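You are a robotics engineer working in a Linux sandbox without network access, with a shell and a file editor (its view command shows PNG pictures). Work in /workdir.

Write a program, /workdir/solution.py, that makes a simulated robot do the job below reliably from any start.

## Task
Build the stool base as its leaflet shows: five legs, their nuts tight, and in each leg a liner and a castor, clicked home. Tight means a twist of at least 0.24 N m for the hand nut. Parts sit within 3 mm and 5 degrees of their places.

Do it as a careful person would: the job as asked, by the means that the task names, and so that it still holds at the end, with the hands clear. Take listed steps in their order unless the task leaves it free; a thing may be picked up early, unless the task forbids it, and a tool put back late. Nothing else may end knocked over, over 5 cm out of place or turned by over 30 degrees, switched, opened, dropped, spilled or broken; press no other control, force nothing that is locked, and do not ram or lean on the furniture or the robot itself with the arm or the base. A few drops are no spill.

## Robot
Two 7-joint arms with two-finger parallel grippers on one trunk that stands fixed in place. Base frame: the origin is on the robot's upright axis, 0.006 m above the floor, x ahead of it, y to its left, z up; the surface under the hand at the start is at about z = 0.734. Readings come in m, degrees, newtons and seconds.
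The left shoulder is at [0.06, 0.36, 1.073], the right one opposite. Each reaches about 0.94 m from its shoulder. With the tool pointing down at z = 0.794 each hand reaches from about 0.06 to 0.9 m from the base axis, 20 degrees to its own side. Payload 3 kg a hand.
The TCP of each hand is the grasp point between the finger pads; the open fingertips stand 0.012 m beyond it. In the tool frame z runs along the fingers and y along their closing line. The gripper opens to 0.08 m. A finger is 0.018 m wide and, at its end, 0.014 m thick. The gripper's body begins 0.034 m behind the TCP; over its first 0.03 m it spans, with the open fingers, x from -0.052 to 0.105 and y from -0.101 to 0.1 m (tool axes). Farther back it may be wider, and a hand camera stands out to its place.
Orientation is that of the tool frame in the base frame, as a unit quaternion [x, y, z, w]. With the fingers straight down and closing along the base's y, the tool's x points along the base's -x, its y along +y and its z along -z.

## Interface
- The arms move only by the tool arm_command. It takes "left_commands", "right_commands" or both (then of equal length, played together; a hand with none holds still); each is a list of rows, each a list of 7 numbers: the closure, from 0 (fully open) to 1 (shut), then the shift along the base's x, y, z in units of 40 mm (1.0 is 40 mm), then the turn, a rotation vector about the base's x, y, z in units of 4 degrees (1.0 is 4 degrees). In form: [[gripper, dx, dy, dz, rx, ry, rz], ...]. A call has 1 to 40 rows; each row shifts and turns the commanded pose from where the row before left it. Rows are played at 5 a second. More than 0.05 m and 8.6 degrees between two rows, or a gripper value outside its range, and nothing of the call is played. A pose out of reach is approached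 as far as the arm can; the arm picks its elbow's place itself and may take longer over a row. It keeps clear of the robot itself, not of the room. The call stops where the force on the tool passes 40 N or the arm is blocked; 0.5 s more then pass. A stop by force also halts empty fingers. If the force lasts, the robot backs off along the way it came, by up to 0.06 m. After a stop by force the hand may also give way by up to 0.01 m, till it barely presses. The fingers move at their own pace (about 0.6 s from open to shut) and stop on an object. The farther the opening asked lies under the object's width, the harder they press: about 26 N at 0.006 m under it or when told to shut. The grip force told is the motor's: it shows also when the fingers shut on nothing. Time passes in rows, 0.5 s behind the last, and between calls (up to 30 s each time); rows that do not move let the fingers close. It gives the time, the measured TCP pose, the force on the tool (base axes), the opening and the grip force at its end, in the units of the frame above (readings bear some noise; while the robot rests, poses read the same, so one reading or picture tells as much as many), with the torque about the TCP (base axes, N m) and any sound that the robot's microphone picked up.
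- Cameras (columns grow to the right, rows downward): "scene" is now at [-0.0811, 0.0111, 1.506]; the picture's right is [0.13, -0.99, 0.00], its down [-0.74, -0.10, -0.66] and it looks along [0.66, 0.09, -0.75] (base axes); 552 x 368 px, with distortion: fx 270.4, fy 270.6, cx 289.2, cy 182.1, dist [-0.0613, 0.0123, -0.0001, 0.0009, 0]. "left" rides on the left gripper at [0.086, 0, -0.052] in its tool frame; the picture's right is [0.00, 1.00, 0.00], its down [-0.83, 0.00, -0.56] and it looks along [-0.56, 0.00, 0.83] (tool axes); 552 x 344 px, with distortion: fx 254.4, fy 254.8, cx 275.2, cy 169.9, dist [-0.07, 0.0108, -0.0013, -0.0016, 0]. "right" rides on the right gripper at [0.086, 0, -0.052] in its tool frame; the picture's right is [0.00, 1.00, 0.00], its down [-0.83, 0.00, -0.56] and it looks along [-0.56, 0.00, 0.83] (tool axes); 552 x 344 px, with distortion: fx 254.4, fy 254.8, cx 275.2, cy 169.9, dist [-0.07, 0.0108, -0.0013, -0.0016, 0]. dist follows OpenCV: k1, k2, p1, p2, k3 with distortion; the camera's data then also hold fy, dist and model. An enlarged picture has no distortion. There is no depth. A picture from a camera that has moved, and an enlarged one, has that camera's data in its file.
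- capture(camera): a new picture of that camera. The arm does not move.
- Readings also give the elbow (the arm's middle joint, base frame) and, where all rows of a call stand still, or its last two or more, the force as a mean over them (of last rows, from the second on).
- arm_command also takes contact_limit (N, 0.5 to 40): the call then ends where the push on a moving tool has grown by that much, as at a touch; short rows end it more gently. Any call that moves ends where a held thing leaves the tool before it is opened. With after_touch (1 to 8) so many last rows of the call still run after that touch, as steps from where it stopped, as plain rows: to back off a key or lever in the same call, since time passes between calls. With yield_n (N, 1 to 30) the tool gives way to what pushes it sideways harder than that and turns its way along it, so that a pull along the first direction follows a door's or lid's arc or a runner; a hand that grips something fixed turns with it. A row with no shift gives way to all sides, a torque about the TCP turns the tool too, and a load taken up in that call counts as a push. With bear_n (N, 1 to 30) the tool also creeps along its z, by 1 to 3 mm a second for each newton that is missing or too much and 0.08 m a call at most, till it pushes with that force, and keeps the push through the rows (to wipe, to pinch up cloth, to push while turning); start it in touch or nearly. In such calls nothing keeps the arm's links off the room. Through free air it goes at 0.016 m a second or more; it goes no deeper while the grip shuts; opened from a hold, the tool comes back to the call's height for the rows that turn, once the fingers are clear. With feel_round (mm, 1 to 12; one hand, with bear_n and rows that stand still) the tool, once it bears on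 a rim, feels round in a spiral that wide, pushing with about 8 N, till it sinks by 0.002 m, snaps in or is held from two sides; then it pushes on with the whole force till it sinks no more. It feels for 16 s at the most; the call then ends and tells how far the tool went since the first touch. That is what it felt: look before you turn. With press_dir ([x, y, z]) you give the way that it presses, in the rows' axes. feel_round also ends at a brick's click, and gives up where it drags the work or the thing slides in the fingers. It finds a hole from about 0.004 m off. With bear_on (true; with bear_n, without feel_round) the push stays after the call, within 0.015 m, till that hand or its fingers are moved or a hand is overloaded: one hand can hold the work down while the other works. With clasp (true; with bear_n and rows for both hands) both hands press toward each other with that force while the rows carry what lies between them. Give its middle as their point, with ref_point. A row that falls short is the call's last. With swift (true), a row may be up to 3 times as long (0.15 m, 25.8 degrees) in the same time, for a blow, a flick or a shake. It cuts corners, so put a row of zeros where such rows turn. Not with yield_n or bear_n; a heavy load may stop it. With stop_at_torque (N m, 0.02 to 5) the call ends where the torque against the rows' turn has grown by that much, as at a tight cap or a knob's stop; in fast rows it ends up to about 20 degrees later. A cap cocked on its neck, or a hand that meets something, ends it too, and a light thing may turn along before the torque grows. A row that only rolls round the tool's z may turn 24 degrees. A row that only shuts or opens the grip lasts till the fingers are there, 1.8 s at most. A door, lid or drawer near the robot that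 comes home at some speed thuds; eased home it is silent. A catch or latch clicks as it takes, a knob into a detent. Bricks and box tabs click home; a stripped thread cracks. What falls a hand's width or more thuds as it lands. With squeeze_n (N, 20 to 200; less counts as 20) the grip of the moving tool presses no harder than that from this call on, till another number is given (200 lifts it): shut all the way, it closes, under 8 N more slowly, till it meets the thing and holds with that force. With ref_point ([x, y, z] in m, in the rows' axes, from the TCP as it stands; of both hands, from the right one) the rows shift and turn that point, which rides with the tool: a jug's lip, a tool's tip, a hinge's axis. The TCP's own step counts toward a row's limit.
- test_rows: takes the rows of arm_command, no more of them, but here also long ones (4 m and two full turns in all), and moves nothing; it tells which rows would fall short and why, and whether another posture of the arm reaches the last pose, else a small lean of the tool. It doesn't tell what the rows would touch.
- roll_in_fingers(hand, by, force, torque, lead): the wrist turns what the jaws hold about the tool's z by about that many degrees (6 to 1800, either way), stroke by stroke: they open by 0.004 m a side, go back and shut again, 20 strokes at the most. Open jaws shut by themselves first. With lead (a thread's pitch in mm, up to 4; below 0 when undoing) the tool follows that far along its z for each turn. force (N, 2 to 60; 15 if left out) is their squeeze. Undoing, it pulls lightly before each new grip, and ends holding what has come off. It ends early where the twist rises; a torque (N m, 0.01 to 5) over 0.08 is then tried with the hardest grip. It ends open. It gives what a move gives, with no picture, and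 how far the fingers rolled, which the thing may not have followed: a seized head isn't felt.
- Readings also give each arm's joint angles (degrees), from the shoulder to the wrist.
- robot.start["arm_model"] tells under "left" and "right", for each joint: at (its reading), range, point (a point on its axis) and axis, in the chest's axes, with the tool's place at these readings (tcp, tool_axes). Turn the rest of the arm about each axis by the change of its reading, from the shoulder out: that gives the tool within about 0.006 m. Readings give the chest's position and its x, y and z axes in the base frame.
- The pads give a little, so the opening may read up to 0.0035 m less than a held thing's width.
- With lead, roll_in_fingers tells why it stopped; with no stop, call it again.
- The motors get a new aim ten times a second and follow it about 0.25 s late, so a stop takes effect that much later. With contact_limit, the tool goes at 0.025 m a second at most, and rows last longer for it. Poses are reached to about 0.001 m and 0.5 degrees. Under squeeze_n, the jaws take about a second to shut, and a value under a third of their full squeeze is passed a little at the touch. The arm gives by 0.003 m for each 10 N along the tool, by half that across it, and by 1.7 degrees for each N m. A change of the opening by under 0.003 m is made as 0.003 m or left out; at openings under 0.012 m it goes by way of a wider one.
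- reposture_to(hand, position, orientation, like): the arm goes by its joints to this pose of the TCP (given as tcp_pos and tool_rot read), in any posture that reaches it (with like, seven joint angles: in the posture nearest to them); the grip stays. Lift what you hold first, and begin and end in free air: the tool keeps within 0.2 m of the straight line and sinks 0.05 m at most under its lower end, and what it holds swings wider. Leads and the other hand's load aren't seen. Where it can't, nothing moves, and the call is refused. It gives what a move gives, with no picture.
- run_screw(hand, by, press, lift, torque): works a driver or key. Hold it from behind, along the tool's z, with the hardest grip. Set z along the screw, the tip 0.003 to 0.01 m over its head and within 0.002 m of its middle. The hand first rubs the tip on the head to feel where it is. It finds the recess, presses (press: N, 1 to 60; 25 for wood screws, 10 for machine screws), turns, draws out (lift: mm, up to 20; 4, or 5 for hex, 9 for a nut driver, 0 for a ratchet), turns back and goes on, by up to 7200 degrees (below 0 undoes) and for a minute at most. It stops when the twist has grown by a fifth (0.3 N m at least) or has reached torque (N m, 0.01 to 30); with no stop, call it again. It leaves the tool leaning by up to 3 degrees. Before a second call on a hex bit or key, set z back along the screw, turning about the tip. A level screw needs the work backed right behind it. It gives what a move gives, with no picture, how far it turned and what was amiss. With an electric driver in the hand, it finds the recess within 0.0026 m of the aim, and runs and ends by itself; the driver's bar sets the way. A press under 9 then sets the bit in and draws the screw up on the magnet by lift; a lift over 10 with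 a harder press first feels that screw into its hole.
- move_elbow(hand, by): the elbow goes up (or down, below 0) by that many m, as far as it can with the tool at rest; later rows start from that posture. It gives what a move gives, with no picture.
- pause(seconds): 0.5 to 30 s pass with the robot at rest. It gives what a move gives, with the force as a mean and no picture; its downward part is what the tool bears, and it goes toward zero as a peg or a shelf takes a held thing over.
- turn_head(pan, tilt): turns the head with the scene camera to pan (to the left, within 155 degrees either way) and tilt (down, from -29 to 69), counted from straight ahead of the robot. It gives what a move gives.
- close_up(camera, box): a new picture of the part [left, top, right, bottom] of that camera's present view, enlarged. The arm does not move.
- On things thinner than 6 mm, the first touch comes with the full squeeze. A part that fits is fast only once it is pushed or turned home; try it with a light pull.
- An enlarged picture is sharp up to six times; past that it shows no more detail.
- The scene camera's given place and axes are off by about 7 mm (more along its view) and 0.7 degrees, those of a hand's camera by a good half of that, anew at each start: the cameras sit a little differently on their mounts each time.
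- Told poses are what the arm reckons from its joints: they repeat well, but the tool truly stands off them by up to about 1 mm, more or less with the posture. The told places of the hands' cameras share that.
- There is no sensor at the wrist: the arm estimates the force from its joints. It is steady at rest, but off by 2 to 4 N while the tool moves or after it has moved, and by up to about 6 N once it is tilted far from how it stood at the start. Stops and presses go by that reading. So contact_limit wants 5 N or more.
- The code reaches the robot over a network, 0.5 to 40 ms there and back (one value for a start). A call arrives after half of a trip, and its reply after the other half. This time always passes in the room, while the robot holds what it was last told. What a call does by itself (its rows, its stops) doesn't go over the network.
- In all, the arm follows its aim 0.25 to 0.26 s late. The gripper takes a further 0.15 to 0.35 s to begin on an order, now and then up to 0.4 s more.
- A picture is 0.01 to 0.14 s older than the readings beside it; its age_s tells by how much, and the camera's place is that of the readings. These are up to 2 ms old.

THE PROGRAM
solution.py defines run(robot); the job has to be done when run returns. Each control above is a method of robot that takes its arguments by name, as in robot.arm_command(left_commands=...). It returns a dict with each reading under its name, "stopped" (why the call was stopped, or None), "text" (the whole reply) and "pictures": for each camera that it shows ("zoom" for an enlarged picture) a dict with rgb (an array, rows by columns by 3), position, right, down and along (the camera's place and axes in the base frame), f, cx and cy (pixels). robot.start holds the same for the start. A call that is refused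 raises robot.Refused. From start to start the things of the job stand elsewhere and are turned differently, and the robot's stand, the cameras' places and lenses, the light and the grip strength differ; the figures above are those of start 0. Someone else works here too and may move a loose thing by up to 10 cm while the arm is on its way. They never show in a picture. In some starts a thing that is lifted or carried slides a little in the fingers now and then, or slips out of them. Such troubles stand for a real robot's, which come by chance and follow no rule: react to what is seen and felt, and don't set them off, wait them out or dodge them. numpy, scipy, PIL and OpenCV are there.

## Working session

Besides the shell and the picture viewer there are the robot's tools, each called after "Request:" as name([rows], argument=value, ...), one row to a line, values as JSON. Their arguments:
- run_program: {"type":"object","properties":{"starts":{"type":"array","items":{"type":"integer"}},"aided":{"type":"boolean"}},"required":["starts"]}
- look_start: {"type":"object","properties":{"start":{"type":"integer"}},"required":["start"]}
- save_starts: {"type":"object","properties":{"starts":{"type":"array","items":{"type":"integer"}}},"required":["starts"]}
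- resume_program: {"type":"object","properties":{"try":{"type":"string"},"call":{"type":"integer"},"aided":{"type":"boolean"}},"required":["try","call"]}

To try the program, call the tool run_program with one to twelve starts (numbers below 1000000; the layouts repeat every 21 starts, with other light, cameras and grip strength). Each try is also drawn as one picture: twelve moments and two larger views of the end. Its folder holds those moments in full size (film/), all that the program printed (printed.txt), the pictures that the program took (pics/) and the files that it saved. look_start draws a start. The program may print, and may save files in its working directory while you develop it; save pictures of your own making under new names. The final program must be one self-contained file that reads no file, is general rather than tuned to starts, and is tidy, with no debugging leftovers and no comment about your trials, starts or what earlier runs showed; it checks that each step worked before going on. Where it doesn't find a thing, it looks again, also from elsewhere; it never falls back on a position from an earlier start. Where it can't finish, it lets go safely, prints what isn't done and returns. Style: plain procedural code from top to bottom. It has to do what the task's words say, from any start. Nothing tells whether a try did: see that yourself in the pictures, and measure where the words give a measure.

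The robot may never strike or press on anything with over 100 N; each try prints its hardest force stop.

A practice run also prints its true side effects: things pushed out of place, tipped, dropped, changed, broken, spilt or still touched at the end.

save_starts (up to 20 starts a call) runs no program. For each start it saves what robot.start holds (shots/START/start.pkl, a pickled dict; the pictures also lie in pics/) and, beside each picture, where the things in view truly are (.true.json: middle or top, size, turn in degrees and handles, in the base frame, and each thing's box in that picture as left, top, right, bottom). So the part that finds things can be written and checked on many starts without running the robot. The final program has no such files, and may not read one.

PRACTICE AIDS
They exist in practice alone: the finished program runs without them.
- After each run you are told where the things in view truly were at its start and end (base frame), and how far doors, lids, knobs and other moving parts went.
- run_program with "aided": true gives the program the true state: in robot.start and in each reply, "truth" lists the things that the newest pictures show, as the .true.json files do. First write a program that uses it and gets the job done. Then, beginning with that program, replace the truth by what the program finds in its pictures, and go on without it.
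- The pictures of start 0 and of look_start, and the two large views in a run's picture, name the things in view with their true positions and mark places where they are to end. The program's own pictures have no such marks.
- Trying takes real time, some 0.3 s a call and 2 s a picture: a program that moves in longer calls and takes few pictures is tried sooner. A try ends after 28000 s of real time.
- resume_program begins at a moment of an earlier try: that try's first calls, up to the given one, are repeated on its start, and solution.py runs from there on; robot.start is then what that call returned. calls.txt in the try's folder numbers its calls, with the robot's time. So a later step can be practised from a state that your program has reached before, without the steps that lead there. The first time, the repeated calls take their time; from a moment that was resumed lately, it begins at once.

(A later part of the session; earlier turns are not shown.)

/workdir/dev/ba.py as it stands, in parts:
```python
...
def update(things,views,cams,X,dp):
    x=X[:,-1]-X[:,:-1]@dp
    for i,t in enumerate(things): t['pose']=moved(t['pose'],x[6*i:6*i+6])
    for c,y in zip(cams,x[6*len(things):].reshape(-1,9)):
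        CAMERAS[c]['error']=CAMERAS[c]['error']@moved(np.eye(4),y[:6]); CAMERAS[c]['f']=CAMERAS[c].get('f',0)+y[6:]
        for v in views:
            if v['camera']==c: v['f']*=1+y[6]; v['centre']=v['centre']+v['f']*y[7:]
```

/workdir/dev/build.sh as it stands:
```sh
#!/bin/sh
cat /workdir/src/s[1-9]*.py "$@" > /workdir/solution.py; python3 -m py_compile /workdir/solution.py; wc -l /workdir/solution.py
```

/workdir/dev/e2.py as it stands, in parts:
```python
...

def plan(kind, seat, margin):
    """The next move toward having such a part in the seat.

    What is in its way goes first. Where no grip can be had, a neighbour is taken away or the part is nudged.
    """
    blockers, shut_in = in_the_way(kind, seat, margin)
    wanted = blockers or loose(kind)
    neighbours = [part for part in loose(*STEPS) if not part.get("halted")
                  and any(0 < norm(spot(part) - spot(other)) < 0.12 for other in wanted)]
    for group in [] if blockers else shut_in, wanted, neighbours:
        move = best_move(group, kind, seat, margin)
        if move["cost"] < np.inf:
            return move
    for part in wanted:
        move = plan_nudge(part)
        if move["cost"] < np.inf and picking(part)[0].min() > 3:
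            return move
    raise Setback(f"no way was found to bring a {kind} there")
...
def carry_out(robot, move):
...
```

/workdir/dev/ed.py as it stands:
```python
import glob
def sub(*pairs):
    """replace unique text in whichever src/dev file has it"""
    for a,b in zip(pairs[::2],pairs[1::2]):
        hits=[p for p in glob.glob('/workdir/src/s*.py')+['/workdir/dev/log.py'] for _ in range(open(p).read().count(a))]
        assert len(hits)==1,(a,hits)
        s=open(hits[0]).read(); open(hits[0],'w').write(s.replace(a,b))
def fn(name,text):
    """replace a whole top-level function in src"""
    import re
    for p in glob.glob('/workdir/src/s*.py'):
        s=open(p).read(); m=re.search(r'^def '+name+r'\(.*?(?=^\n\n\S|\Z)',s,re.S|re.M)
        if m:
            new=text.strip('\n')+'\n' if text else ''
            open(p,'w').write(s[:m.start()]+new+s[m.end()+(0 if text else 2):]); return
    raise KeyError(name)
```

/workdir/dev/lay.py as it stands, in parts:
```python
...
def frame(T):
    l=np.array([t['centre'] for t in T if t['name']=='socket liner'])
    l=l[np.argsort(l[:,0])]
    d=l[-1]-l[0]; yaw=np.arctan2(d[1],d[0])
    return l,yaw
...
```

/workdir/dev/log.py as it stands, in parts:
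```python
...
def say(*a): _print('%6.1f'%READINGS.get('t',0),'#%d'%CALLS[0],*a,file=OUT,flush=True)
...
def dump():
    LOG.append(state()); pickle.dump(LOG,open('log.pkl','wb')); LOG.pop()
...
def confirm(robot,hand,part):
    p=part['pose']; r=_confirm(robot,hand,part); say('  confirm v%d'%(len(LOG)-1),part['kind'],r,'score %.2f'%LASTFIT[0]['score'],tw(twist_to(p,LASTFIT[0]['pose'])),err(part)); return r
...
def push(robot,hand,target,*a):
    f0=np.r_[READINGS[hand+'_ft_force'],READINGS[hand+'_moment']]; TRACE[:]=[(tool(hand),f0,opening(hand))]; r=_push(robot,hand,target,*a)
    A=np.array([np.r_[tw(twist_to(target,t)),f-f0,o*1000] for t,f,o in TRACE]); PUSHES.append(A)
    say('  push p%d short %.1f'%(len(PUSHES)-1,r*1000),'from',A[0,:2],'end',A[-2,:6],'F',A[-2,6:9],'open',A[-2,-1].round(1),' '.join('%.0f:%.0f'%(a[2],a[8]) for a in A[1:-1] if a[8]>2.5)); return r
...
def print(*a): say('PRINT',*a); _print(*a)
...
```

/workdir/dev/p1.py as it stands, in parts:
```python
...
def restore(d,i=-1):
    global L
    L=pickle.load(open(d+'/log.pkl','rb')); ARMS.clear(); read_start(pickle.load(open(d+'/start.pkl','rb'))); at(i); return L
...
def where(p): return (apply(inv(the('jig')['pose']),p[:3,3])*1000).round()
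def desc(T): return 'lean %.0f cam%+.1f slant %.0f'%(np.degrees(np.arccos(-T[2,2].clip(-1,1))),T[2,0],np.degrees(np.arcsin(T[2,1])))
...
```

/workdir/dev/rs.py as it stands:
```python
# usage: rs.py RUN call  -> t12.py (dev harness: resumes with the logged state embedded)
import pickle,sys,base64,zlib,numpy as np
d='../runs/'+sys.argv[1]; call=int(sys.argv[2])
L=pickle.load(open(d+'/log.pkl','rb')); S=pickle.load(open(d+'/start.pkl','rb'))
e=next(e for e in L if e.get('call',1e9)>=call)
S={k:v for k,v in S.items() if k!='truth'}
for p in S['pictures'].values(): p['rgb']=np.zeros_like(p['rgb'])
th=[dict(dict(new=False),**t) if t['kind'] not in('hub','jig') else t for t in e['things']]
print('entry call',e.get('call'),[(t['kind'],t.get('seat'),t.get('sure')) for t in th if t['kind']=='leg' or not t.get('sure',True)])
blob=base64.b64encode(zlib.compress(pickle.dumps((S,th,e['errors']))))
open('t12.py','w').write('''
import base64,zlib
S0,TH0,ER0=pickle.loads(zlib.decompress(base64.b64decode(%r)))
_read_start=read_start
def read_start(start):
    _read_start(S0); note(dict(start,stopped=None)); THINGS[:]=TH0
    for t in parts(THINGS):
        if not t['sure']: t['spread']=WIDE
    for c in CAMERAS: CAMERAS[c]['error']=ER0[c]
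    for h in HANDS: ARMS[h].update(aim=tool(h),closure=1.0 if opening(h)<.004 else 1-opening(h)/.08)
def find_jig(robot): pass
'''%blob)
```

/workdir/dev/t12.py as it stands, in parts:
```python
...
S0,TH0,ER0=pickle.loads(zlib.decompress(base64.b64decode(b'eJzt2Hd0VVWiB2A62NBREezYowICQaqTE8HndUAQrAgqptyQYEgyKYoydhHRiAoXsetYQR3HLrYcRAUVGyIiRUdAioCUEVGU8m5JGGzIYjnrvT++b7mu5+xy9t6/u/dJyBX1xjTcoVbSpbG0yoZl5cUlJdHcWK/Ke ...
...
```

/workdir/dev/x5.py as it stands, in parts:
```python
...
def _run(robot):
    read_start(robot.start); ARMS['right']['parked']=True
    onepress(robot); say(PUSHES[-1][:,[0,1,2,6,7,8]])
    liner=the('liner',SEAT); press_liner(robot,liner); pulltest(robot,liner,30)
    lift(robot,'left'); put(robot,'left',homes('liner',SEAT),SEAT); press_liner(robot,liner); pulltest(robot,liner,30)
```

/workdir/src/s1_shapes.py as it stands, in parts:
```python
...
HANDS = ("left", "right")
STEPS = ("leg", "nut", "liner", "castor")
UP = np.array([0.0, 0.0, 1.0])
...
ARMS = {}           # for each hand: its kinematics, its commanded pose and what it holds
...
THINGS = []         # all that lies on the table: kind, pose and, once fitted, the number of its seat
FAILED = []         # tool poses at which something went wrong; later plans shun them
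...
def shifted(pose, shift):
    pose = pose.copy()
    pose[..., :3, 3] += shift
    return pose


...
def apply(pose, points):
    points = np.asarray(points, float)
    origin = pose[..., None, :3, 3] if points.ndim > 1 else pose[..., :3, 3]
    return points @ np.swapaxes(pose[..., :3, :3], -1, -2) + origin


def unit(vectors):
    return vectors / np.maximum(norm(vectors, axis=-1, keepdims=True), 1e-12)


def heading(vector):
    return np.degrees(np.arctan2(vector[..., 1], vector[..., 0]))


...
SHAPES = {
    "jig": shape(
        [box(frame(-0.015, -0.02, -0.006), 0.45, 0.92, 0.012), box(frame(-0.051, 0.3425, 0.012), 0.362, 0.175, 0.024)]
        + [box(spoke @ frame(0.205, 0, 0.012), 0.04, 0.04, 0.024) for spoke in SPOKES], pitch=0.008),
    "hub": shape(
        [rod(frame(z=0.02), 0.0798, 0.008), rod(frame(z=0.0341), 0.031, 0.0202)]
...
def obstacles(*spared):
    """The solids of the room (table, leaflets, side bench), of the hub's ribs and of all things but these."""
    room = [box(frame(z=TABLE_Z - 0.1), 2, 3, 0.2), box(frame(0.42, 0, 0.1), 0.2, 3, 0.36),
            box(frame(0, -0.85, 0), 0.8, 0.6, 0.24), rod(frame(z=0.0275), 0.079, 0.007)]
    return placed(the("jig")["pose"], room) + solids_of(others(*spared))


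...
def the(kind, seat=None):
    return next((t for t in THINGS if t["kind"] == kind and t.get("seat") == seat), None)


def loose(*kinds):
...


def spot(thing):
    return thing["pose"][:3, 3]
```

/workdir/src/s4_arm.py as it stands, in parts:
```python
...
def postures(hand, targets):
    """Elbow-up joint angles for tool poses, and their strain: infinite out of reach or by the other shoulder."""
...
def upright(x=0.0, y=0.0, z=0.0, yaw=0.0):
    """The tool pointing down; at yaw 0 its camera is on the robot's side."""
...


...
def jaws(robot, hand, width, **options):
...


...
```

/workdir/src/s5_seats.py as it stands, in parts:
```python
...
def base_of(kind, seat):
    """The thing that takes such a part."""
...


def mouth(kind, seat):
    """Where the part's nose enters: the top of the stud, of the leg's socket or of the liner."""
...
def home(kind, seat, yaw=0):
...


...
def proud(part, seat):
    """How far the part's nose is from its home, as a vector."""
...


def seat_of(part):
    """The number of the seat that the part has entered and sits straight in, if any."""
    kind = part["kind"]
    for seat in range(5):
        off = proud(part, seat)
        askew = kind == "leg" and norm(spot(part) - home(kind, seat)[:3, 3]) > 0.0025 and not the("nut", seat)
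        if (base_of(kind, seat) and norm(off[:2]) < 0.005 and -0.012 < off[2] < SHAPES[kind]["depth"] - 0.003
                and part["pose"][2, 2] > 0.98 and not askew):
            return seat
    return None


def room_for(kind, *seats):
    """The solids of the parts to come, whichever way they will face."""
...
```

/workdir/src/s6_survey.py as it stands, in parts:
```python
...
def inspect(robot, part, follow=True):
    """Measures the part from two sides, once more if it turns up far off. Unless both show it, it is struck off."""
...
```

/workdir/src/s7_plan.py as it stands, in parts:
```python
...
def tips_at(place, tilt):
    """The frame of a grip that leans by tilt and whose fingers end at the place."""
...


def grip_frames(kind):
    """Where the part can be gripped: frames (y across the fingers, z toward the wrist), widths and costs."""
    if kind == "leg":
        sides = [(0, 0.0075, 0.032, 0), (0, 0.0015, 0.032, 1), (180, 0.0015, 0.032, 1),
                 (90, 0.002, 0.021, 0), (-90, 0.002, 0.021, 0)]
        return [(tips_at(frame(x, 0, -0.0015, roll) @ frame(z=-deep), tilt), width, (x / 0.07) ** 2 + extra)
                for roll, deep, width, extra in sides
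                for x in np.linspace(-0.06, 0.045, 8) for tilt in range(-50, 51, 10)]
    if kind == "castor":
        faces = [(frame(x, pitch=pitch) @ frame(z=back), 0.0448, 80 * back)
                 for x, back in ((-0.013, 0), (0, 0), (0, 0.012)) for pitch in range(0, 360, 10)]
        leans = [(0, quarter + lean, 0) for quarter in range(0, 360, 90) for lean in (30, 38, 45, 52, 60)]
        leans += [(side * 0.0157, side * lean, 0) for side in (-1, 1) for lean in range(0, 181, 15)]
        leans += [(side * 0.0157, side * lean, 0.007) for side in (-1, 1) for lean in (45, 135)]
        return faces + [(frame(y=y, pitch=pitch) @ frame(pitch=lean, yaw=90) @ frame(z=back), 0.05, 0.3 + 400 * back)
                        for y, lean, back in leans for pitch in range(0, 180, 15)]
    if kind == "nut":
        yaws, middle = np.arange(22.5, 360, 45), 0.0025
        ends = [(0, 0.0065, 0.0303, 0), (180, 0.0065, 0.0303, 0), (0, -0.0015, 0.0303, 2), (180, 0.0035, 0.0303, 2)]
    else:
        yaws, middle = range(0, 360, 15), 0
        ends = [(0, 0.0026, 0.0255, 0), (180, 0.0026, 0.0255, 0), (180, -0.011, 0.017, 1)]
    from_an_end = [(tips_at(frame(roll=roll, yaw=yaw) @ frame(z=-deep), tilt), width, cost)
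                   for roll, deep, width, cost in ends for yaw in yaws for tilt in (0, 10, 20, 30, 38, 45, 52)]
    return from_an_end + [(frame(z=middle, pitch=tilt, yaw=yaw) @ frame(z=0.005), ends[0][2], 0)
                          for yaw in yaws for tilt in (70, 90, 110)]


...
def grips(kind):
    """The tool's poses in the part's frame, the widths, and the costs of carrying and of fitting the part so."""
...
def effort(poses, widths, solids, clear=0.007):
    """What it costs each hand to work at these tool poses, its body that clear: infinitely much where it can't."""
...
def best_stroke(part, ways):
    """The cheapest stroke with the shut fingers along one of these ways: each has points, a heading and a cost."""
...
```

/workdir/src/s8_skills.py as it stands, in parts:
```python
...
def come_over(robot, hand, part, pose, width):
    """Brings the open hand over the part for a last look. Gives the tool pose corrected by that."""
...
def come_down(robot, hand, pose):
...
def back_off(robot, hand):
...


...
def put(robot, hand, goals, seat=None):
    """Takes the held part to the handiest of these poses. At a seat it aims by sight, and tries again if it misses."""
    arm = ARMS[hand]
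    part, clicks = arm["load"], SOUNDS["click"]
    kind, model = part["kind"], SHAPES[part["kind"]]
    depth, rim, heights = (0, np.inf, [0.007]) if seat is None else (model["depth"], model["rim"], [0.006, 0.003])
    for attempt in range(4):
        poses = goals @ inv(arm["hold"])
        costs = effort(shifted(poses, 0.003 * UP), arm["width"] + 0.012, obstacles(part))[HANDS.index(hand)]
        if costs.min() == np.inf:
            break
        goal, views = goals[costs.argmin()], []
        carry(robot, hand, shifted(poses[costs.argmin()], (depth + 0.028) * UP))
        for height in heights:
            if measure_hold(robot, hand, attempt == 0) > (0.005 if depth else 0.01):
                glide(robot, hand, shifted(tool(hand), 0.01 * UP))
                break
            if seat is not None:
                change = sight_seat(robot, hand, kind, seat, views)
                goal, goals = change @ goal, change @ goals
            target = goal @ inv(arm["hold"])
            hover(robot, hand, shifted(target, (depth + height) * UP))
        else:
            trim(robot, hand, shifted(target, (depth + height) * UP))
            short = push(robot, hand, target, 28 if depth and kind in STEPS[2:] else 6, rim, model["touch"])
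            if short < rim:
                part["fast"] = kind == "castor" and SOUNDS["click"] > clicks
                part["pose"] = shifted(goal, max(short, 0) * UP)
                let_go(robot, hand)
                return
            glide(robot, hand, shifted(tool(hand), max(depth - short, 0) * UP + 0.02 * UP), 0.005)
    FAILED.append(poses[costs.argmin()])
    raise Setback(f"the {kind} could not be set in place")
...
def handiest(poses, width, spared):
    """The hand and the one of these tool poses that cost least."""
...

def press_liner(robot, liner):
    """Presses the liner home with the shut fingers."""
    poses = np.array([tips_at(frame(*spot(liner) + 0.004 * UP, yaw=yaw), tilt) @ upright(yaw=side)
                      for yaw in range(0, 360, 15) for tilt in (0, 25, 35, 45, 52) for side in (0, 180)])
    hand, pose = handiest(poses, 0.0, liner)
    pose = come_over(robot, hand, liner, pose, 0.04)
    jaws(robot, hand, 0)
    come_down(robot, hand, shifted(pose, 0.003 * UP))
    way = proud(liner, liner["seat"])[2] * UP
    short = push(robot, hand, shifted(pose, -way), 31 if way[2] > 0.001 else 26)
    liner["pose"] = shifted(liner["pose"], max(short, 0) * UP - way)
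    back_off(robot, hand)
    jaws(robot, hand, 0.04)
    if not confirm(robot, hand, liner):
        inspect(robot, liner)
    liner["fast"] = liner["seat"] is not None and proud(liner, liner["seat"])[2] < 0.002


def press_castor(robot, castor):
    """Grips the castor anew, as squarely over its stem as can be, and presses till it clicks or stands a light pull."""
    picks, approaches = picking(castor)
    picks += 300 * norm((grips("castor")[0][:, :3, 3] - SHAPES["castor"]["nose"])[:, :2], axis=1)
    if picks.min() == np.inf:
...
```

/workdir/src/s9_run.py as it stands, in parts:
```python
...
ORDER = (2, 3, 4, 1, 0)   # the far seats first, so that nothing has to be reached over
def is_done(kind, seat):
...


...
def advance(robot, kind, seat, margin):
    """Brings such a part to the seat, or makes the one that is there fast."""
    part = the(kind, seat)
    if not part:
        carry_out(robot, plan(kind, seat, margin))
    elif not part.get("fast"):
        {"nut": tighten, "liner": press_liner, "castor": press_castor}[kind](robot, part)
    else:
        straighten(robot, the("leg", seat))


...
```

```bash
cd /workdir/dev; sh build.sh; ./o 046 "held|left err|push|PLAN|pull|TEXT|STOP|PRINT|DONE|liner'|Error|Setback|proud|inspect" 330; grep -A30 "\[\[" ../runs/046*/out.txt | grep -E "^ \[" | sed 's/  */ /g' | head -30 | tr '\n' ' '
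```

```text
1887 /workdir/solution.py
#21 push p0 short 5.9 from [-0.2 0.1] end [5.6 -1.5 5.9 -0.1 -0.6 0] F [7.6 0.4 30.7] open 80.0 16:5 13:3 13:6 12:11 12:12 11:14 10:16 9:18 8:23 7:25 7:30 7:29 6:31
#28 inspect v3 liner [175 124 60] 0.79>0.51 moved 6 seat 3 err [0.2 0.2 -1.2] tilt 10/8
#28 proud [-1.5 3.3 7.1]
#57 push p1 short -0.6 from [-0.1 -0.7] end [-1 1.5 -0.6 -0.3 -0.4 0.1] F [6.4 1.5 31.1] open 0.0 9:4 8:5 7:9 7:11 5:14 3:14 0:13 -0:16 -0:18 -0:21 -0:22 -0:23 -0:26 -1:29 -1:30 -1:31
#65 inspect v7 liner [174 125 52] 0.51>0.75 moved 2 seat 3 err [0.5 0.3 0.1] tilt 0/0
#86 pull [-1.2 0.9 -0.6] 0.1:-3 2.5:-5 3.4:-5 4.0:-4 5.7:-6 5.9:-7 7.2:-8 7.2:-8 8.5:-8 9.8:-8
#88 [('stool leg', [0.854, 0.226, 0.793], 2), ('socket liner', [0.92, 0.272, 0.803], 1)]
#124 push p2 short -3.0 from [0 0.9] end [-0.1 3.1 -3 0.2 0.1 0] F [0.4 3 28.2] open 23.2 1:5 1:7 1:9 1:11 1:14 0:16 0:18 0:20 -0:23 -2:22 -2:25 -3:26 -3:28 -3:28
#132 inspect v17 liner [173 127 61] 0.65>0.73 moved 9 seat 3 err [1 -0.2 -0.3] tilt 0/1
#162 push p3 short -0.1 from [0.6 1.2] end [1 0.7 -0.1 -0.1 -0.3 0] F [1.3 2.2 32.1] open 0.0 8:4 3:4 1:3 1:3 1:7 0:11 0:12 0:14 0:17 0:21 0:21 0:23 -0:25 -0:28 -0:29 -0:31 -0:32
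#170 inspect v21 liner [173 127 61] 0.73>0.73 moved 8 seat 3 err [0.9 -0.1 0.5] tilt 2/3
#192 pull [-2.8 0.3 -1.3] 0.0:0 0.0:-2 0.9:-3 2.5:-4 3.3:-4 3.9:-4 4.9:-3 5.9:-4 6.7:-5 7.5:-7 10.8:-4
#194 [('stool leg', [0.854, 0.228, 0.801], 4), ('socket liner', [0.919, 0.274, 0.813], 2)]
 [-0.1 0.2 15.6 0.3 -0.2 4.6]  [-0.1 -0.3 13.4 1.3 1. 3. ]  [-0.2 -0.4 12.9 1.3 -0.1 5.6]  [ 0.4 -1. 12.4 2.1 -0.2 10.7]  [ 0.2 -1.3 11.8 3.8 -0.2 12.4]  [ 0.8 -2.1 11.2 4.4 -2.7 14. ]  [ 1.2 -2.7 9.7 5.4 -1.6 15.8]  [ 1.7 -2.7 9.2 4.9 -0.3 18.5]  [ 2.7 -3. 8.4 6.4 -0.8 22.9]  [ 3.6 -3. 7.4 6.9 -2.4 25. ]  [ 4.4 -2.3 7.1 4. 0.5 30.2]  [ 4.5 -2.1 6.7 6.2 0.3 29.2]  [ 5.6 -1.5 5.9 7.6 0.4 30.7]  [ 5.4 -1.4 6.6 0.5 -1.1 3.7]] 
```

```bash
cd /workdir/dev; cat > e40.py <<'EOF'
from ed import *
fn('homes','''
def is_far(seat):
    """Whether the leg's socket is too far from the shoulders for a hand to hold a liner upright in it."""
    return min(norm(home("liner", seat)[:3, 3] - arm["point"][0]) for arm in ARMS.values()) > 0.948


def homes(kind, seat):
    """The poses to choose from. A leg is laid a shade clockwise, as tightening turns the hub that way under it.

    In a far socket a liner is only stood, leaning toward the hand; it rights itself as it is pressed home.
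    """
    if kind == "liner" and is_far(seat):
        return np.array([mouth(kind, seat) @ frame(z=-0.002, pitch=18, yaw=yaw) @ inv(frame(*SHAPES[kind]["nose"]))
                         for yaw in range(0, 360, 5)])
    return np.array([home(kind, seat, yaw) for yaw in ([-0.3] if kind == "leg" else range(0, 360, 15))])
''')
sub('''and part["pose"][2, 2] > 0.98 and not askew):''','''and part["pose"][2, 2] > (0.9 if kind == "liner" and is_far(seat) else 0.98) and not askew):''',
'''    return from_an_end + [(frame(z=middle, pitch=tilt, yaw=yaw) @ frame(z=0.005), ends[0][2], 0)
                          for yaw in yaws for tilt in (70, 90, 110)]
''','''    from_the_side = [(frame(z=middle, pitch=tilt, yaw=yaw) @ frame(z=0.005), ends[0][2], 0)
                     for yaw in yaws for tilt in (70, 90, 110)]
    at_arms_length = [(frame(yaw=yaw) @ frame(0.0045, 0, 0.012, pitch=30), ends[0][2], 2) for yaw in yaws]
    return from_an_end + from_the_side + at_arms_length * (kind == "liner")
''',
'''model["rim"], [0.006, 0.003])
''','''model["rim"], [0.006, 0.003])
    force = 28 if depth and kind in STEPS[2:] else 6
    if depth and goals[0, 2, 2] < 0.98:  # a leaning liner only has to enter
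        depth, rim, force = 0.004, 0, 6
''',
'''target, 28 if depth and kind in STEPS[2:] else 6, rim,''','''target, force, rim,''')
fn('press_liner','''
def press_liner(robot, liner):
    """Presses the liner home from over its nose, with the shut fingers. One finger of the open hand reaches farther."""
    seat, nose = liner["seat"], SHAPES["liner"]["nose"]
    way = proud(liner, seat)[2] * UP
    seated = frame(*apply(liner["pose"], nose) - nose - way)
    width, fingers = (0.08, (-0.047, 0.047)) if is_far(seat) else (0.0, [0])
    poses = np.array([tips_at(seated @ frame(z=0.004, yaw=yaw), tilt) @ upright(y=y, yaw=side) for y in fingers
                      for yaw in range(0, 360, 15) for tilt in (0, 25, 35, 45, 52) for side in (0, 180)])
    hand, pose = handiest(poses, width, liner)
    grip = inv(seated) @ pose
    pose = come_over(robot, hand, liner, shifted(pose, way), 0.04)
    jaws(robot, hand, width)
    come_down(robot, hand, shifted(pose, (0.003 + 0.01 * norm(liner["pose"][:2, 2])) * UP))
    short = push(robot, hand, shifted(pose, -way), 31 if way[2] > 0.001 else 26)
    liner["pose"] = shifted(pose @ inv(grip), max(short, 0) * UP - way)
    back_off(robot, hand)
    jaws(robot, hand, 0.04)
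    if not confirm(robot, hand, liner):
        inspect(robot, liner)
    liner["fast"] = liner["seat"] is not None and proud(liner, seat)[2] < 0.002
''')
EOF
python3 e40.py; diff -r ../src_bak_036 ../src | grep -c '^>'; awk 'length>120' ../src/*.py
cat > far6.py <<'EOF'
import sys; sys.argv=['x']
exec(open('p1.py').read())
for dz,dx in ((0,0),(-.004,.002)):
    restore('../runs/038_start5021'); FAILED.clear()
    for t in THINGS: t['pose']=shifted(t['pose'],(dx,0,dz))
    for k in STEPS[:2]:
        for seat in ORDER[1:]: loose(k)[0].update(pose=shifted(home(k,seat),-.008*UP*(k=='nut')),seat=seat)
    THINGS[:]=[t for t in THINGS if t['kind']!='castor' or where(t['pose'])[1]>250]
    print([is_far(s) for s in range(5)]); 
    for kind,seats in (('liner',ORDER),('castor',ORDER[:1])):
      for seat in seats:
        t0=time.time(); m=plan(kind,seat,.008); p=m['part']; G=grips(kind); g=G[0][m['grip']]; c=effort(m['goals']@g,G[1][m['grip']]+.012,obstacles(p))[m['side']]; goal=m['goals'][c.argmin()]
        print(kind,seat,'%.1f'%m['cost'],(g[:3,3]*1000).round(),desc(p['pose']@g),m['seat'],desc(goal@g),postures(HANDS[m['side']],(goal@g)[None])[0].round(),'%.0fs'%(time.time()-t0)); p.update(pose=home(kind,seat),seat=seat)
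EOF
python3 far6.py
```

```text
34
[np.False_, np.False_, np.True_, np.False_, np.False_]
liner 2 5.3 [ 4. -1. 12.] lean 30 cam+0.5 slant -0 2 lean 48 cam+0.7 slant -5 [[  22.   85.   -0.   35.   -5.   12. -180.]] 4s
liner 3 1.4 [ 1.  0. 12.] lean 30 cam+0.5 slant -0 3 lean 30 cam+0.5 slant 0 [[   6.   71.   -0.   54.   -7.   26. -169.]] 2s
liner 4 0.0 [0. 0. 9.] lean 0 cam+0.0 slant 0 4 lean 0 cam-0.0 slant 0 [[   0.   35.    0.  110.   -0.   35. -180.]] 2s
liner 1 0.4 [ 1.  1. 11.] lean 10 cam+0.2 slant 0 1 lean 10 cam+0.2 slant 0 [[  34.   49.   -0.   86.   -1.   34. -175.]] 1s
liner 0 0.5 [ 0.  1. 11.] lean 10 cam-0.2 slant -0 0 lean 10 cam-0.2 slant 0 [[  23.   24.    0.  127.    2.   39. -174.]] 1s
castor 2 5.3 [ 0. 16.  0.] lean 45 cam-0.7 slant 0 2 lean 45 cam-0.7 slant 0 [[ 22.  80.   0.  37. -38.  25.  51.]] 2s
[np.False_, np.False_, np.True_, np.False_, np.False_]
liner 2 2.6 [-1. -1. 12.] lean 20 cam+0.3 slant 0 None lean 74 cam+0.9 slant 24 [[-48.  80.   0.  46.  53. 108.  68.]] 17s
liner 3 1.4 [-1.  0. 12.] lean 30 cam+0.5 slant -0 3 lean 30 cam+0.5 slant 0 [[   6.   72.    0.   52.   -7.   26. -169.]] 2s
liner 4 0.0 [0. 0. 9.] lean 0 cam+0.0 slant 0 4 lean 0 cam-0.0 slant 0 [[  0.  35.   0. 110.  -0.  35. -15.]] 2s
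liner 1 0.2 [0. 0. 9.] lean 0 cam+0.0 slant -0 1 lean 0 cam-0.0 slant 0 [[  34.   54.   -0.   74.   -0.   51. -176.]] 2s
liner 0 0.1 [0. 0. 9.] lean 0 cam+0.0 slant 0 0 lean 0 cam-0.0 slant 0 [[  24.   23.   -0.  134.   -0.   24. -171.]] 1sTraceback (most recent call last):
  File "/workdir/dev/far6.py", line 12, in <module>
    t0=time.time(); m=plan(kind,seat,.008); p=m['part']; G=grips(kind); g=G[0][m['grip']]; c=effort(m['goals']@g,G[1][m['grip']]+.012,obstacles(p))[m['side']]; goal=m['goals'][c.argmin()]
                      ~~~~^^^^^^^^^^^^^^^^
  File "/workdir/src/s7_plan.py", line 293, in plan
    raise Setback(f"no way was found to bring a {kind} there")
Setback: no way was found to bring a castor there
```

```bash
cd /workdir/dev; python3 -c "
from ed import *
sub('frame(0.0045, 0, 0.012, pitch=30)','frame(0.007, 0, 0.012, pitch=30)')"; python3 far6.py | grep -E " 2 [0-9]"; python3 rs.py 038_start5021 9999; cat > x6.py <<'EOF'
ORDER=(2,)
def finish(robot): pickle.dump(S0,open('start.pkl','wb')); dump()
_sv=survey; NS=[0]
def survey(robot):
    NS[0]+=1
    if NS[0]>1 and not is_done('liner',2): _sv(robot)
EOF
sh build.sh log.py t12.py x6.py
```

```text
liner 2 5.0 [ 7.  2. 12.] lean 30 cam+0.5 slant -0 2 lean 48 cam+0.7 slant 5 [[  21.   84.   -0.   35.  -31.   16. -137.]] 4s
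castor 2 5.3 [ 0. 16.  0.] lean 45 cam-0.7 slant 0 2 lean 45 cam-0.7 slant 0 [[ 22.  80.   0.  37. -38.  25.  51.]] 2s
liner 2 5.5 [ 7.  0. 12.] lean 30 cam+0.5 slant -0 2 lean 48 cam+0.7 slant 0 [[  21.   86.    0.   35.   -5.   12. -174.]] 4s
castor 2 5.7 [ 0. 16.  0.] lean 45 cam-0.7 slant 0 2 lean 45 cam-0.7 slant 0 [[ 22.  84.   0.  31. -36.  27.  49.]] 1s
entry call None [('leg', None, np.True_), ('leg', None, np.True_), ('leg', None, np.True_), ('leg', 2, np.True_), ('leg', None, np.True_)]
2025 /workdir/solution.py
```

Request:
resume_program(try="038_start5021", call=290, aided=true)

```text
start 5021: the program ran to its end; ended at 646 s after 187 calls; force stops 0; side effects: none; picture: runs/047_start5021/film.png
truly, at the start (base frame, m): stool leg middle [0.53, -0.149, 0.762], turned -89.0 degrees; socket liner middle [0.541, 0.487, 0.77], turned -90.0 degrees; stool leg middle [0.61, -0.212, 0.762], turned -90.0 degrees; socket liner middle [0.617, 0.486, 0.77], turned -90.0 degrees; stool leg middle [0.68, -0.212, 0.762], turned -90.0 degrees; socket liner middle [0.693, 0.486, 0.77], turned -90.0 degrees; stool leg middle [0.846, -0.201, 0.762], turned 162.0 degrees; socket liner middle [0.769, 0.486, 0.77], turned -90.0 degrees; stool leg middle [0.903, -0.094, 0.762], turned 169.0 degrees; socket liner middle [0.845, 0.486, 0.77], turned -90.0 degrees; hand nut middle [0.541, 0.428, 0.782], turned -90.0 degrees; new castor middle [0.556, 0.549, 0.791], turned -90.0 degrees; hand nut middle [0.617, 0.427, 0.782], turned -90.0 degrees; new castor middle [0.545, 0.288, 0.772], turned 50.0 degrees; hand nut middle [0.693, 0.427, 0.782], turned -90.0 degrees; new castor middle [0.663, 0.28, 0.772], turned 132.0 degrees
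truly, at the end (base frame, m): stool leg middle [0.852, 0.069, 0.786], turned -37.0 degrees; socket liner middle [0.541, 0.487, 0.77], turned -90.0 degrees; stool leg middle [0.61, -0.212, 0.762], turned -90.0 degrees; socket liner middle [0.617, 0.486, 0.77], turned -90.0 degrees; stool leg middle [0.68, -0.212, 0.762], turned -90.0 degrees; socket liner middle [0.916, 0.02, 0.794], turned 98.0 degrees; stool leg middle [0.845, -0.201, 0.762], turned 162.0 degrees; socket liner middle [0.769, 0.486, 0.77], turned -90.0 degrees; stool leg middle [0.555, -0.085, 0.762], turned 60.0 degrees; socket liner middle [0.845, 0.486, 0.77], turned -90.0 degrees; hand nut middle [0.541, 0.428, 0.782], turned -90.0 degrees; new castor middle [0.917, 0.033, 0.824], turned -2.0 degrees; hand nut middle [0.79, 0.117, 0.804], turned -137.0 degrees; new castor middle [0.545, 0.289, 0.772], turned 52.0 degrees; hand nut middle [0.693, 0.427, 0.782], turned -90.0 degrees; new castor middle [0.663, 0.28, 0.772], turned 132.0 degrees
Not done: leg 1, leg 2, leg 4, leg 5, nut 1, nut 2, nut 4, nut 5, liner 1, liner 2, liner 4, liner 5, castor 1, castor 2, castor 4, castor 5
```

```bash
cd /workdir/dev; cp ../solution_036.py ../solution.py; ./o 047 . 250 | grep -v "Not done"
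```

```text
#0 PLAN liner 2 liner [-55 337 28] left cost 5.0 grip [7 2 12] 26 0 lean 30 cam+0.5 -> 2 lean 48 cam+0.7 slant 5 4s
#5 confirm v0 liner True 0.88 [-0.3 0.3 0.2 0 0 0] err [0.1 1 0.3] tilt 0/0
#20 carry 505 mm 11 s [0.3 0.4 -0.2 -0.1 0.1 0]
#21 hold v1 0.78 n123 [0.7 0.1 0 0.1 0.2 0.1] open 0.0248 err [0.4 0.1 0.2] tilt 18/18
#22 sight v2 0.76 n31 [0.2 0.4 0 0]
#24 hold v3 0.78 n123 [-0.2 0.1 -0.1 0.1 0 0] open 0.0248 err [-0.1 0.3 0.5] tilt 18/18
#25 sight v4 0.77 n68 [-0.2 0.1 0 0]
#39 push p0 short -1.5 from [-0.5 -0.1] end [-0.5 -0.2 -1.5 -0.1 0 0.1] F [-3.4 2 6.4] open 24.8 -2:5 -2:4 -2:4 -2:6
#43 confirm v5 liner True 0.44 [-1.2 0.7 -0.1 0 0 -0.2] err [-1.5 0.2 2.8] tilt 18/30
#47 inspect v6 liner [165 -125 62] 0.78>0.75 moved 3 seat None err [-0.3 -1.2 0.9] tilt 30/30
#47 PLAN NUDGE liner 2 liner [165 -125 62] left cost 6.6 [21.3 -5.7] lean 45 cam+0.7 slant -0
#50 confirm v8 liner True 0.82 [0 0.5 -0.1 0 0 0.1] err [-0.3 -0.7 0.8] tilt 30/30
#64 inspect v9 liner [171 -128 52] 0.75>0.74 moved 15 seat 2 err [-0.2 -0.2 -0.2] tilt 0/0
#67 confirm v11 liner True 0.84 [0.3 1 0.2 0 -0.1 0] err [0.2 0.8 0] tilt 0/0
#89 push p1 short -0.5 from [0.4 0] end [0.6 -1 -0.5 -0.2 -0.3 0] F [7.3 -0.3 28.3] open 80.0 0:4 0:8 -0:9 -0:12 -0:15 -0:19 -1:21 -1:24 -1:24 -1:25 -1:28
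#93 confirm v12 liner True 0.83 [0.2 0 0.2 0 -0.1 0] err [0.4 0.8 0] tilt 0/0
#93 DONE liner 2 wall 175
#93 PLAN castor 2 leg [159 -243 13] right cost 5.0 grip [43 0 5] 32 0 lean 20 cam+0.3 -> None lean 20 cam+0.3 3s
#99 confirm v13 leg True 0.68 [-0.5 0.6 -0.1 0 0 0.2] err [0.4 -0.3 0.2] tilt 0/0
#112 carry 288 mm 7 s [-0.3 0.1 0.5 0.1 -0.2 0]
#113 hold v14 0.55 n64 [-0.6 0.4 0.2 0 0 0] open 0.0319 err [0.2 1.1 -0.2] tilt 0/0
#124 push p2 short -0.4 from [0.5 0.1] end [0.5 0 -0.4 0.1 -0.1 0] F [-2.9 -5 8.8] open 31.9 -0:4 -0:9
#128 confirm v15 leg True 0.75 [0.5 -0.5 -0.1 -0.1 0 -0.6] err [0 -0.1 -0.3] tilt 0/0
#132 inspect v16 leg [-189 -236 13] 0.55>0.68 moved 1 seat None err [0.6 -0.6 0.7] tilt 0/0
#132 PLAN castor 2 castor [-192 400 55] left cost 5.1 grip [0 16 0] 50 0 lean 45 cam-0.7 -> 2 lean 45 cam-0.7 3s
#137 confirm v18 castor True 0.65 [0.5 -0.8 0.1 0 0 -0.2] err [1.3 -0.8 -0.1] tilt 0/4
#152 carry 634 mm 13 s [-0.1 -0.7 0.2 -0.1 0.1 0.1]
#153 hold v19 0.57 n168 [1.1 0.7 0 2.3 2.1 -3.3] open 0.049 err [0 0.8 -0.3] tilt 5/4
#154 sight v20 0.83 n132 [-0.4 0.4 0.1 0]
#156 hold v21 0.58 n167 [-0.4 -0.4 0.1 0 -0.4 -0.3] open 0.049 err [-0.4 0.5 -0.1] tilt 1/3
#157 sight v22 0.67 n336 [-0.5 0 0.3 0]
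#180 TEXT heard: snap
#181 push p3 short -0.7 from [-0.1 -0.5] end [0.3 -0.2 -0.7 0 0.2 -0.5] F [8.4 -1.7 15.4] open 49.0 1:4 1:6 0:8 0:12 0:14 -0:16 -0:17 -1:15
#185 confirm v23 castor True 0.62 [1.8 -0.3 -0.6 0 0 -1.9] err [0.2 0.9 -0.7] tilt 0/0
#185 DONE castor 2 wall 381
```

```bash
cd /workdir/dev; cat > e41.py <<'EOF'
from ed import *
sub('frame(0.007, 0, 0.012, pitch=30)','frame(0.008, 0, 0.012, pitch=32)',
'frame(z=-0.002, pitch=18, yaw=yaw)','frame(z=-0.003, pitch=14, yaw=yaw)',
'leaning toward the hand; it rights itself as it is pressed home.','leaning toward the hand; it is righted and pressed home afterwards.',
'depth, rim, force = 0.004, 0, 6','depth, rim, force = 0.005, 0, 6',
'''

def plan(kind, seat, margin):
''','''

def plan_righting(liner):
    """For a liner that leans in its socket: a push on its flange that brings it over its nose."""
    way = (apply(liner["pose"], SHAPES["liner"]["nose"]) - spot(liner)) * (1, 1, 0)
    points = spot(liner) + np.linspace(-0.026 * unit(way), way - 0.015 * unit(way), 3)
    return best_stroke(liner, [(points, heading(way), 0 if norm(way) > 0.004 else np.inf)])


def plan(kind, seat, margin):
''',
'''        carry_out(robot, plan(kind, seat, margin))
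''','''        carry_out(robot, plan(kind, seat, margin))
    elif kind == "liner" and (move := plan_righting(part))["cost"] < np.inf:
        carry_out(robot, move)
''')
fn('seat_of','''
def seat_of(part):
    """The number of the seat that the part has entered and sits straight in, if any. A far liner may still lean."""
    kind = part["kind"]
    for seat in range(5):
        off = proud(part, seat)
        askew = kind == "leg" and norm(spot(part) - home(kind, seat)[:3, 3]) > 0.0025 and not the("nut", seat)
        entered, straight = (0, 0.8) if kind == "liner" and is_far(seat) else (0.003, 0.98)
        if (base_of(kind, seat) and norm(off[:2]) < 0.005 and -0.012 < off[2] < SHAPES[kind]["depth"] - entered
                and part["pose"][2, 2] > straight and not askew):
            return seat
    return None
''')
EOF
python3 e41.py; awk 'length>120' ../src/*.py; python3 far6.py | grep -E " 2 [0-9]"; cat >> x6.py <<'EOF'
_nj=next_job
def next_job(tries):
    j=_nj(tries); return j if j and j[0]=='liner' and tries[j]<7 else None
EOF
cat >> log.py <<'EOF'
_plan_righting=plan_righting
def plan_righting(liner):
    m=_plan_righting(liner); say('  RIGHTING cost %.1f'%m['cost'],'lean %.0f'%np.degrees(np.arccos(liner['pose'][2,2].clip(-1,1))),proud(liner,liner['seat'])*1000); return m
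EOF
sh build.sh log.py t12.py x6.py
```

```text
liner 2 5.0 [ 8.  0. 12.] lean 32 cam+0.5 slant -0 2 lean 46 cam+0.7 slant 0 [[  22.   84.   -0.   37.   -5.   14. -174.]] 4s
castor 2 5.3 [ 0. 16.  0.] lean 45 cam-0.7 slant 0 2 lean 45 cam-0.7 slant 0 [[ 22.  80.   0.  37. -38.  25.  51.]] 2s
liner 2 2.6 [-1. -1. 12.] lean 20 cam+0.3 slant 0 None lean 74 cam+0.9 slant 24 [[-48.  80.   0.  46.  53. 108.  68.]] 17s
2041 /workdir/solution.pyTraceback (most recent call last):
  File "/workdir/dev/far6.py", line 12, in <module>
    t0=time.time(); m=plan(kind,seat,.008); p=m['part']; G=grips(kind); g=G[0][m['grip']]; c=effort(m['goals']@g,G[1][m['grip']]+.012,obstacles(p))[m['side']]; goal=m['goals'][c.argmin()]
                      ~~~~^^^^^^^^^^^^^^^^
  File "/workdir/src/s7_plan.py", line 300, in plan
    raise Setback(f"no way was found to bring a {kind} there")
Setback: no way was found to bring a castor there
```

Request:
resume_program(try="038_start5021", call=290, aided=true)

```text
start 5021: the program ran to its end; ended at 531 s after 89 calls; force stops 0; side effects: none; picture: runs/048_start5021/film.png
truly, at the start (base frame, m): stool leg middle [0.53, -0.149, 0.762], turned -89.0 degrees; socket liner middle [0.541, 0.487, 0.77], turned -90.0 degrees; stool leg middle [0.61, -0.212, 0.762], turned -90.0 degrees; socket liner middle [0.617, 0.486, 0.77], turned -90.0 degrees; stool leg middle [0.68, -0.212, 0.762], turned -90.0 degrees; socket liner middle [0.693, 0.486, 0.77], turned -90.0 degrees; stool leg middle [0.846, -0.201, 0.762], turned 162.0 degrees; socket liner middle [0.769, 0.486, 0.77], turned -90.0 degrees; stool leg middle [0.903, -0.094, 0.762], turned 169.0 degrees; socket liner middle [0.845, 0.486, 0.77], turned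 -90.0 degrees; hand nut middle [0.541, 0.428, 0.782], turned -90.0 degrees; new castor middle [0.556, 0.549, 0.791], turned -90.0 degrees; hand nut middle [0.617, 0.427, 0.782], turned -90.0 degrees; new castor middle [0.545, 0.288, 0.772], turned 50.0 degrees; hand nut middle [0.693, 0.427, 0.782], turned -90.0 degrees; new castor middle [0.663, 0.28, 0.772], turned 132.0 degrees
truly, at the end (base frame, m): stool leg middle [0.852, 0.069, 0.786], turned -37.0 degrees; socket liner middle [0.541, 0.487, 0.77], turned -90.0 degrees; stool leg middle [0.61, -0.212, 0.762], turned -90.0 degrees; socket liner middle [0.617, 0.486, 0.77], turned -90.0 degrees; stool leg middle [0.68, -0.212, 0.762], turned -90.0 degrees; socket liner middle [0.693, 0.486, 0.77], turned -90.0 degrees; stool leg middle [0.845, -0.201, 0.762], turned 162.0 degrees; socket liner middle [0.916, 0.021, 0.794], turned -37.0 degrees; stool leg middle [0.903, -0.094, 0.762], turned 169.0 degrees; socket liner middle [0.845, 0.486, 0.77], turned -90.0 degrees; hand nut middle [0.541, 0.428, 0.782], turned -90.0 degrees; new castor middle [0.556, 0.55, 0.791], turned -90.0 degrees; hand nut middle [0.79, 0.117, 0.804], turned -137.0 degrees; new castor middle [0.545, 0.288, 0.772], turned 51.0 degrees; hand nut middle [0.693, 0.427, 0.782], turned -90.0 degrees; new castor middle [0.663, 0.28, 0.772], turned 131.0 degrees
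liner 3: the liner is not where it was
Not done: leg 1, leg 2, leg 4, leg 5, nut 1, nut 2, nut 4, nut 5, liner 1, liner 2, liner 4, liner 5, castor 1, castor 2, castor 3, castor 4, castor 5
```

```bash
cd /workdir/dev; cp ../solution_036.py ../solution.py; ./o 048 . 250 | grep -v "Not done"
```

```text
#0 PLAN liner 2 liner [21 337 28] left cost 5.0 grip [8 0 12] 26 0 lean 32 cam+0.5 -> 2 lean 46 cam+0.7 4s
#4 confirm v0 liner True 0.88 [-0.6 0 0.2 0 0 0] err [0 0 -0.1] tilt 0/0
#26 carry 490 mm 25 s [-0.6 0.6 0.2 0.1 0.1 -0.1]
#27 hold v1 0.75 n118 [1.4 -0.1 -0.6 1.2 -2.1 0.8] open 0.0232 err [0.1 0.1 0.7] tilt 12/12
#28 sight v2 0.78 n34 [-0.2 0.5 0 0]
#30 hold v3 0.70 n118 [-0.2 0.4 0.1 0.4 -0.1 0.3] open 0.0232 err [0.3 -0.6 0.1] tilt 14/14
#31 sight v4 0.80 n72 [0.1 -0.1 0.1 0]
#39 push p0 short -3.7 from [-0.1 0.2] end [1 -0.2 -3.7 0.3 -0.1 -0.2] F [3.4 -0.7 4.8] open 23.2 -3:3 -4:5
#43 confirm v5 liner True 0.37 [1.5 0.4 0 0 0 -0.1] err [-0.3 0.1 12.3] tilt 14/0
#43 RIGHTING cost 3.7 lean 14 [1.5 0.4 13]
#46 confirm v6 liner False 0.33 [0.8 -0.7 -0.2 0 0 0] err [-0.3 0.1 12.3] tilt 14/0
#46 PRINT liner 3: the liner is not where it was
#59 inspect v13 liner [171 -128 52] 0.70>0.86 moved 12 seat 2 err [0.2 -0.5 0.1] tilt 0/0
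#59 RIGHTING cost inf lean 0 [-0.7 0.7 0.4]
#62 confirm v15 liner True 0.85 [-0.4 0.8 -0.1 0 -0.1 0] err [-0.2 0.2 -0.1] tilt 0/0
#83 push p1 short -0.4 from [0.1 -0.2] end [-0.3 -1.6 -0.4 -0.5 -0.3 0] F [2.3 0.3 26.7] open 80.0 0:5 0:7 -0:9 -0:10 -0:12 -0:16 -1:18 -0:21 -0:24 -0:25 -0:27
#87 confirm v16 liner True 0.83 [0.4 -0.1 0.3 0 -0.1 0] err [0.3 0.1 -0.2] tilt 0/0
#87 DONE liner 2 wall 159
```

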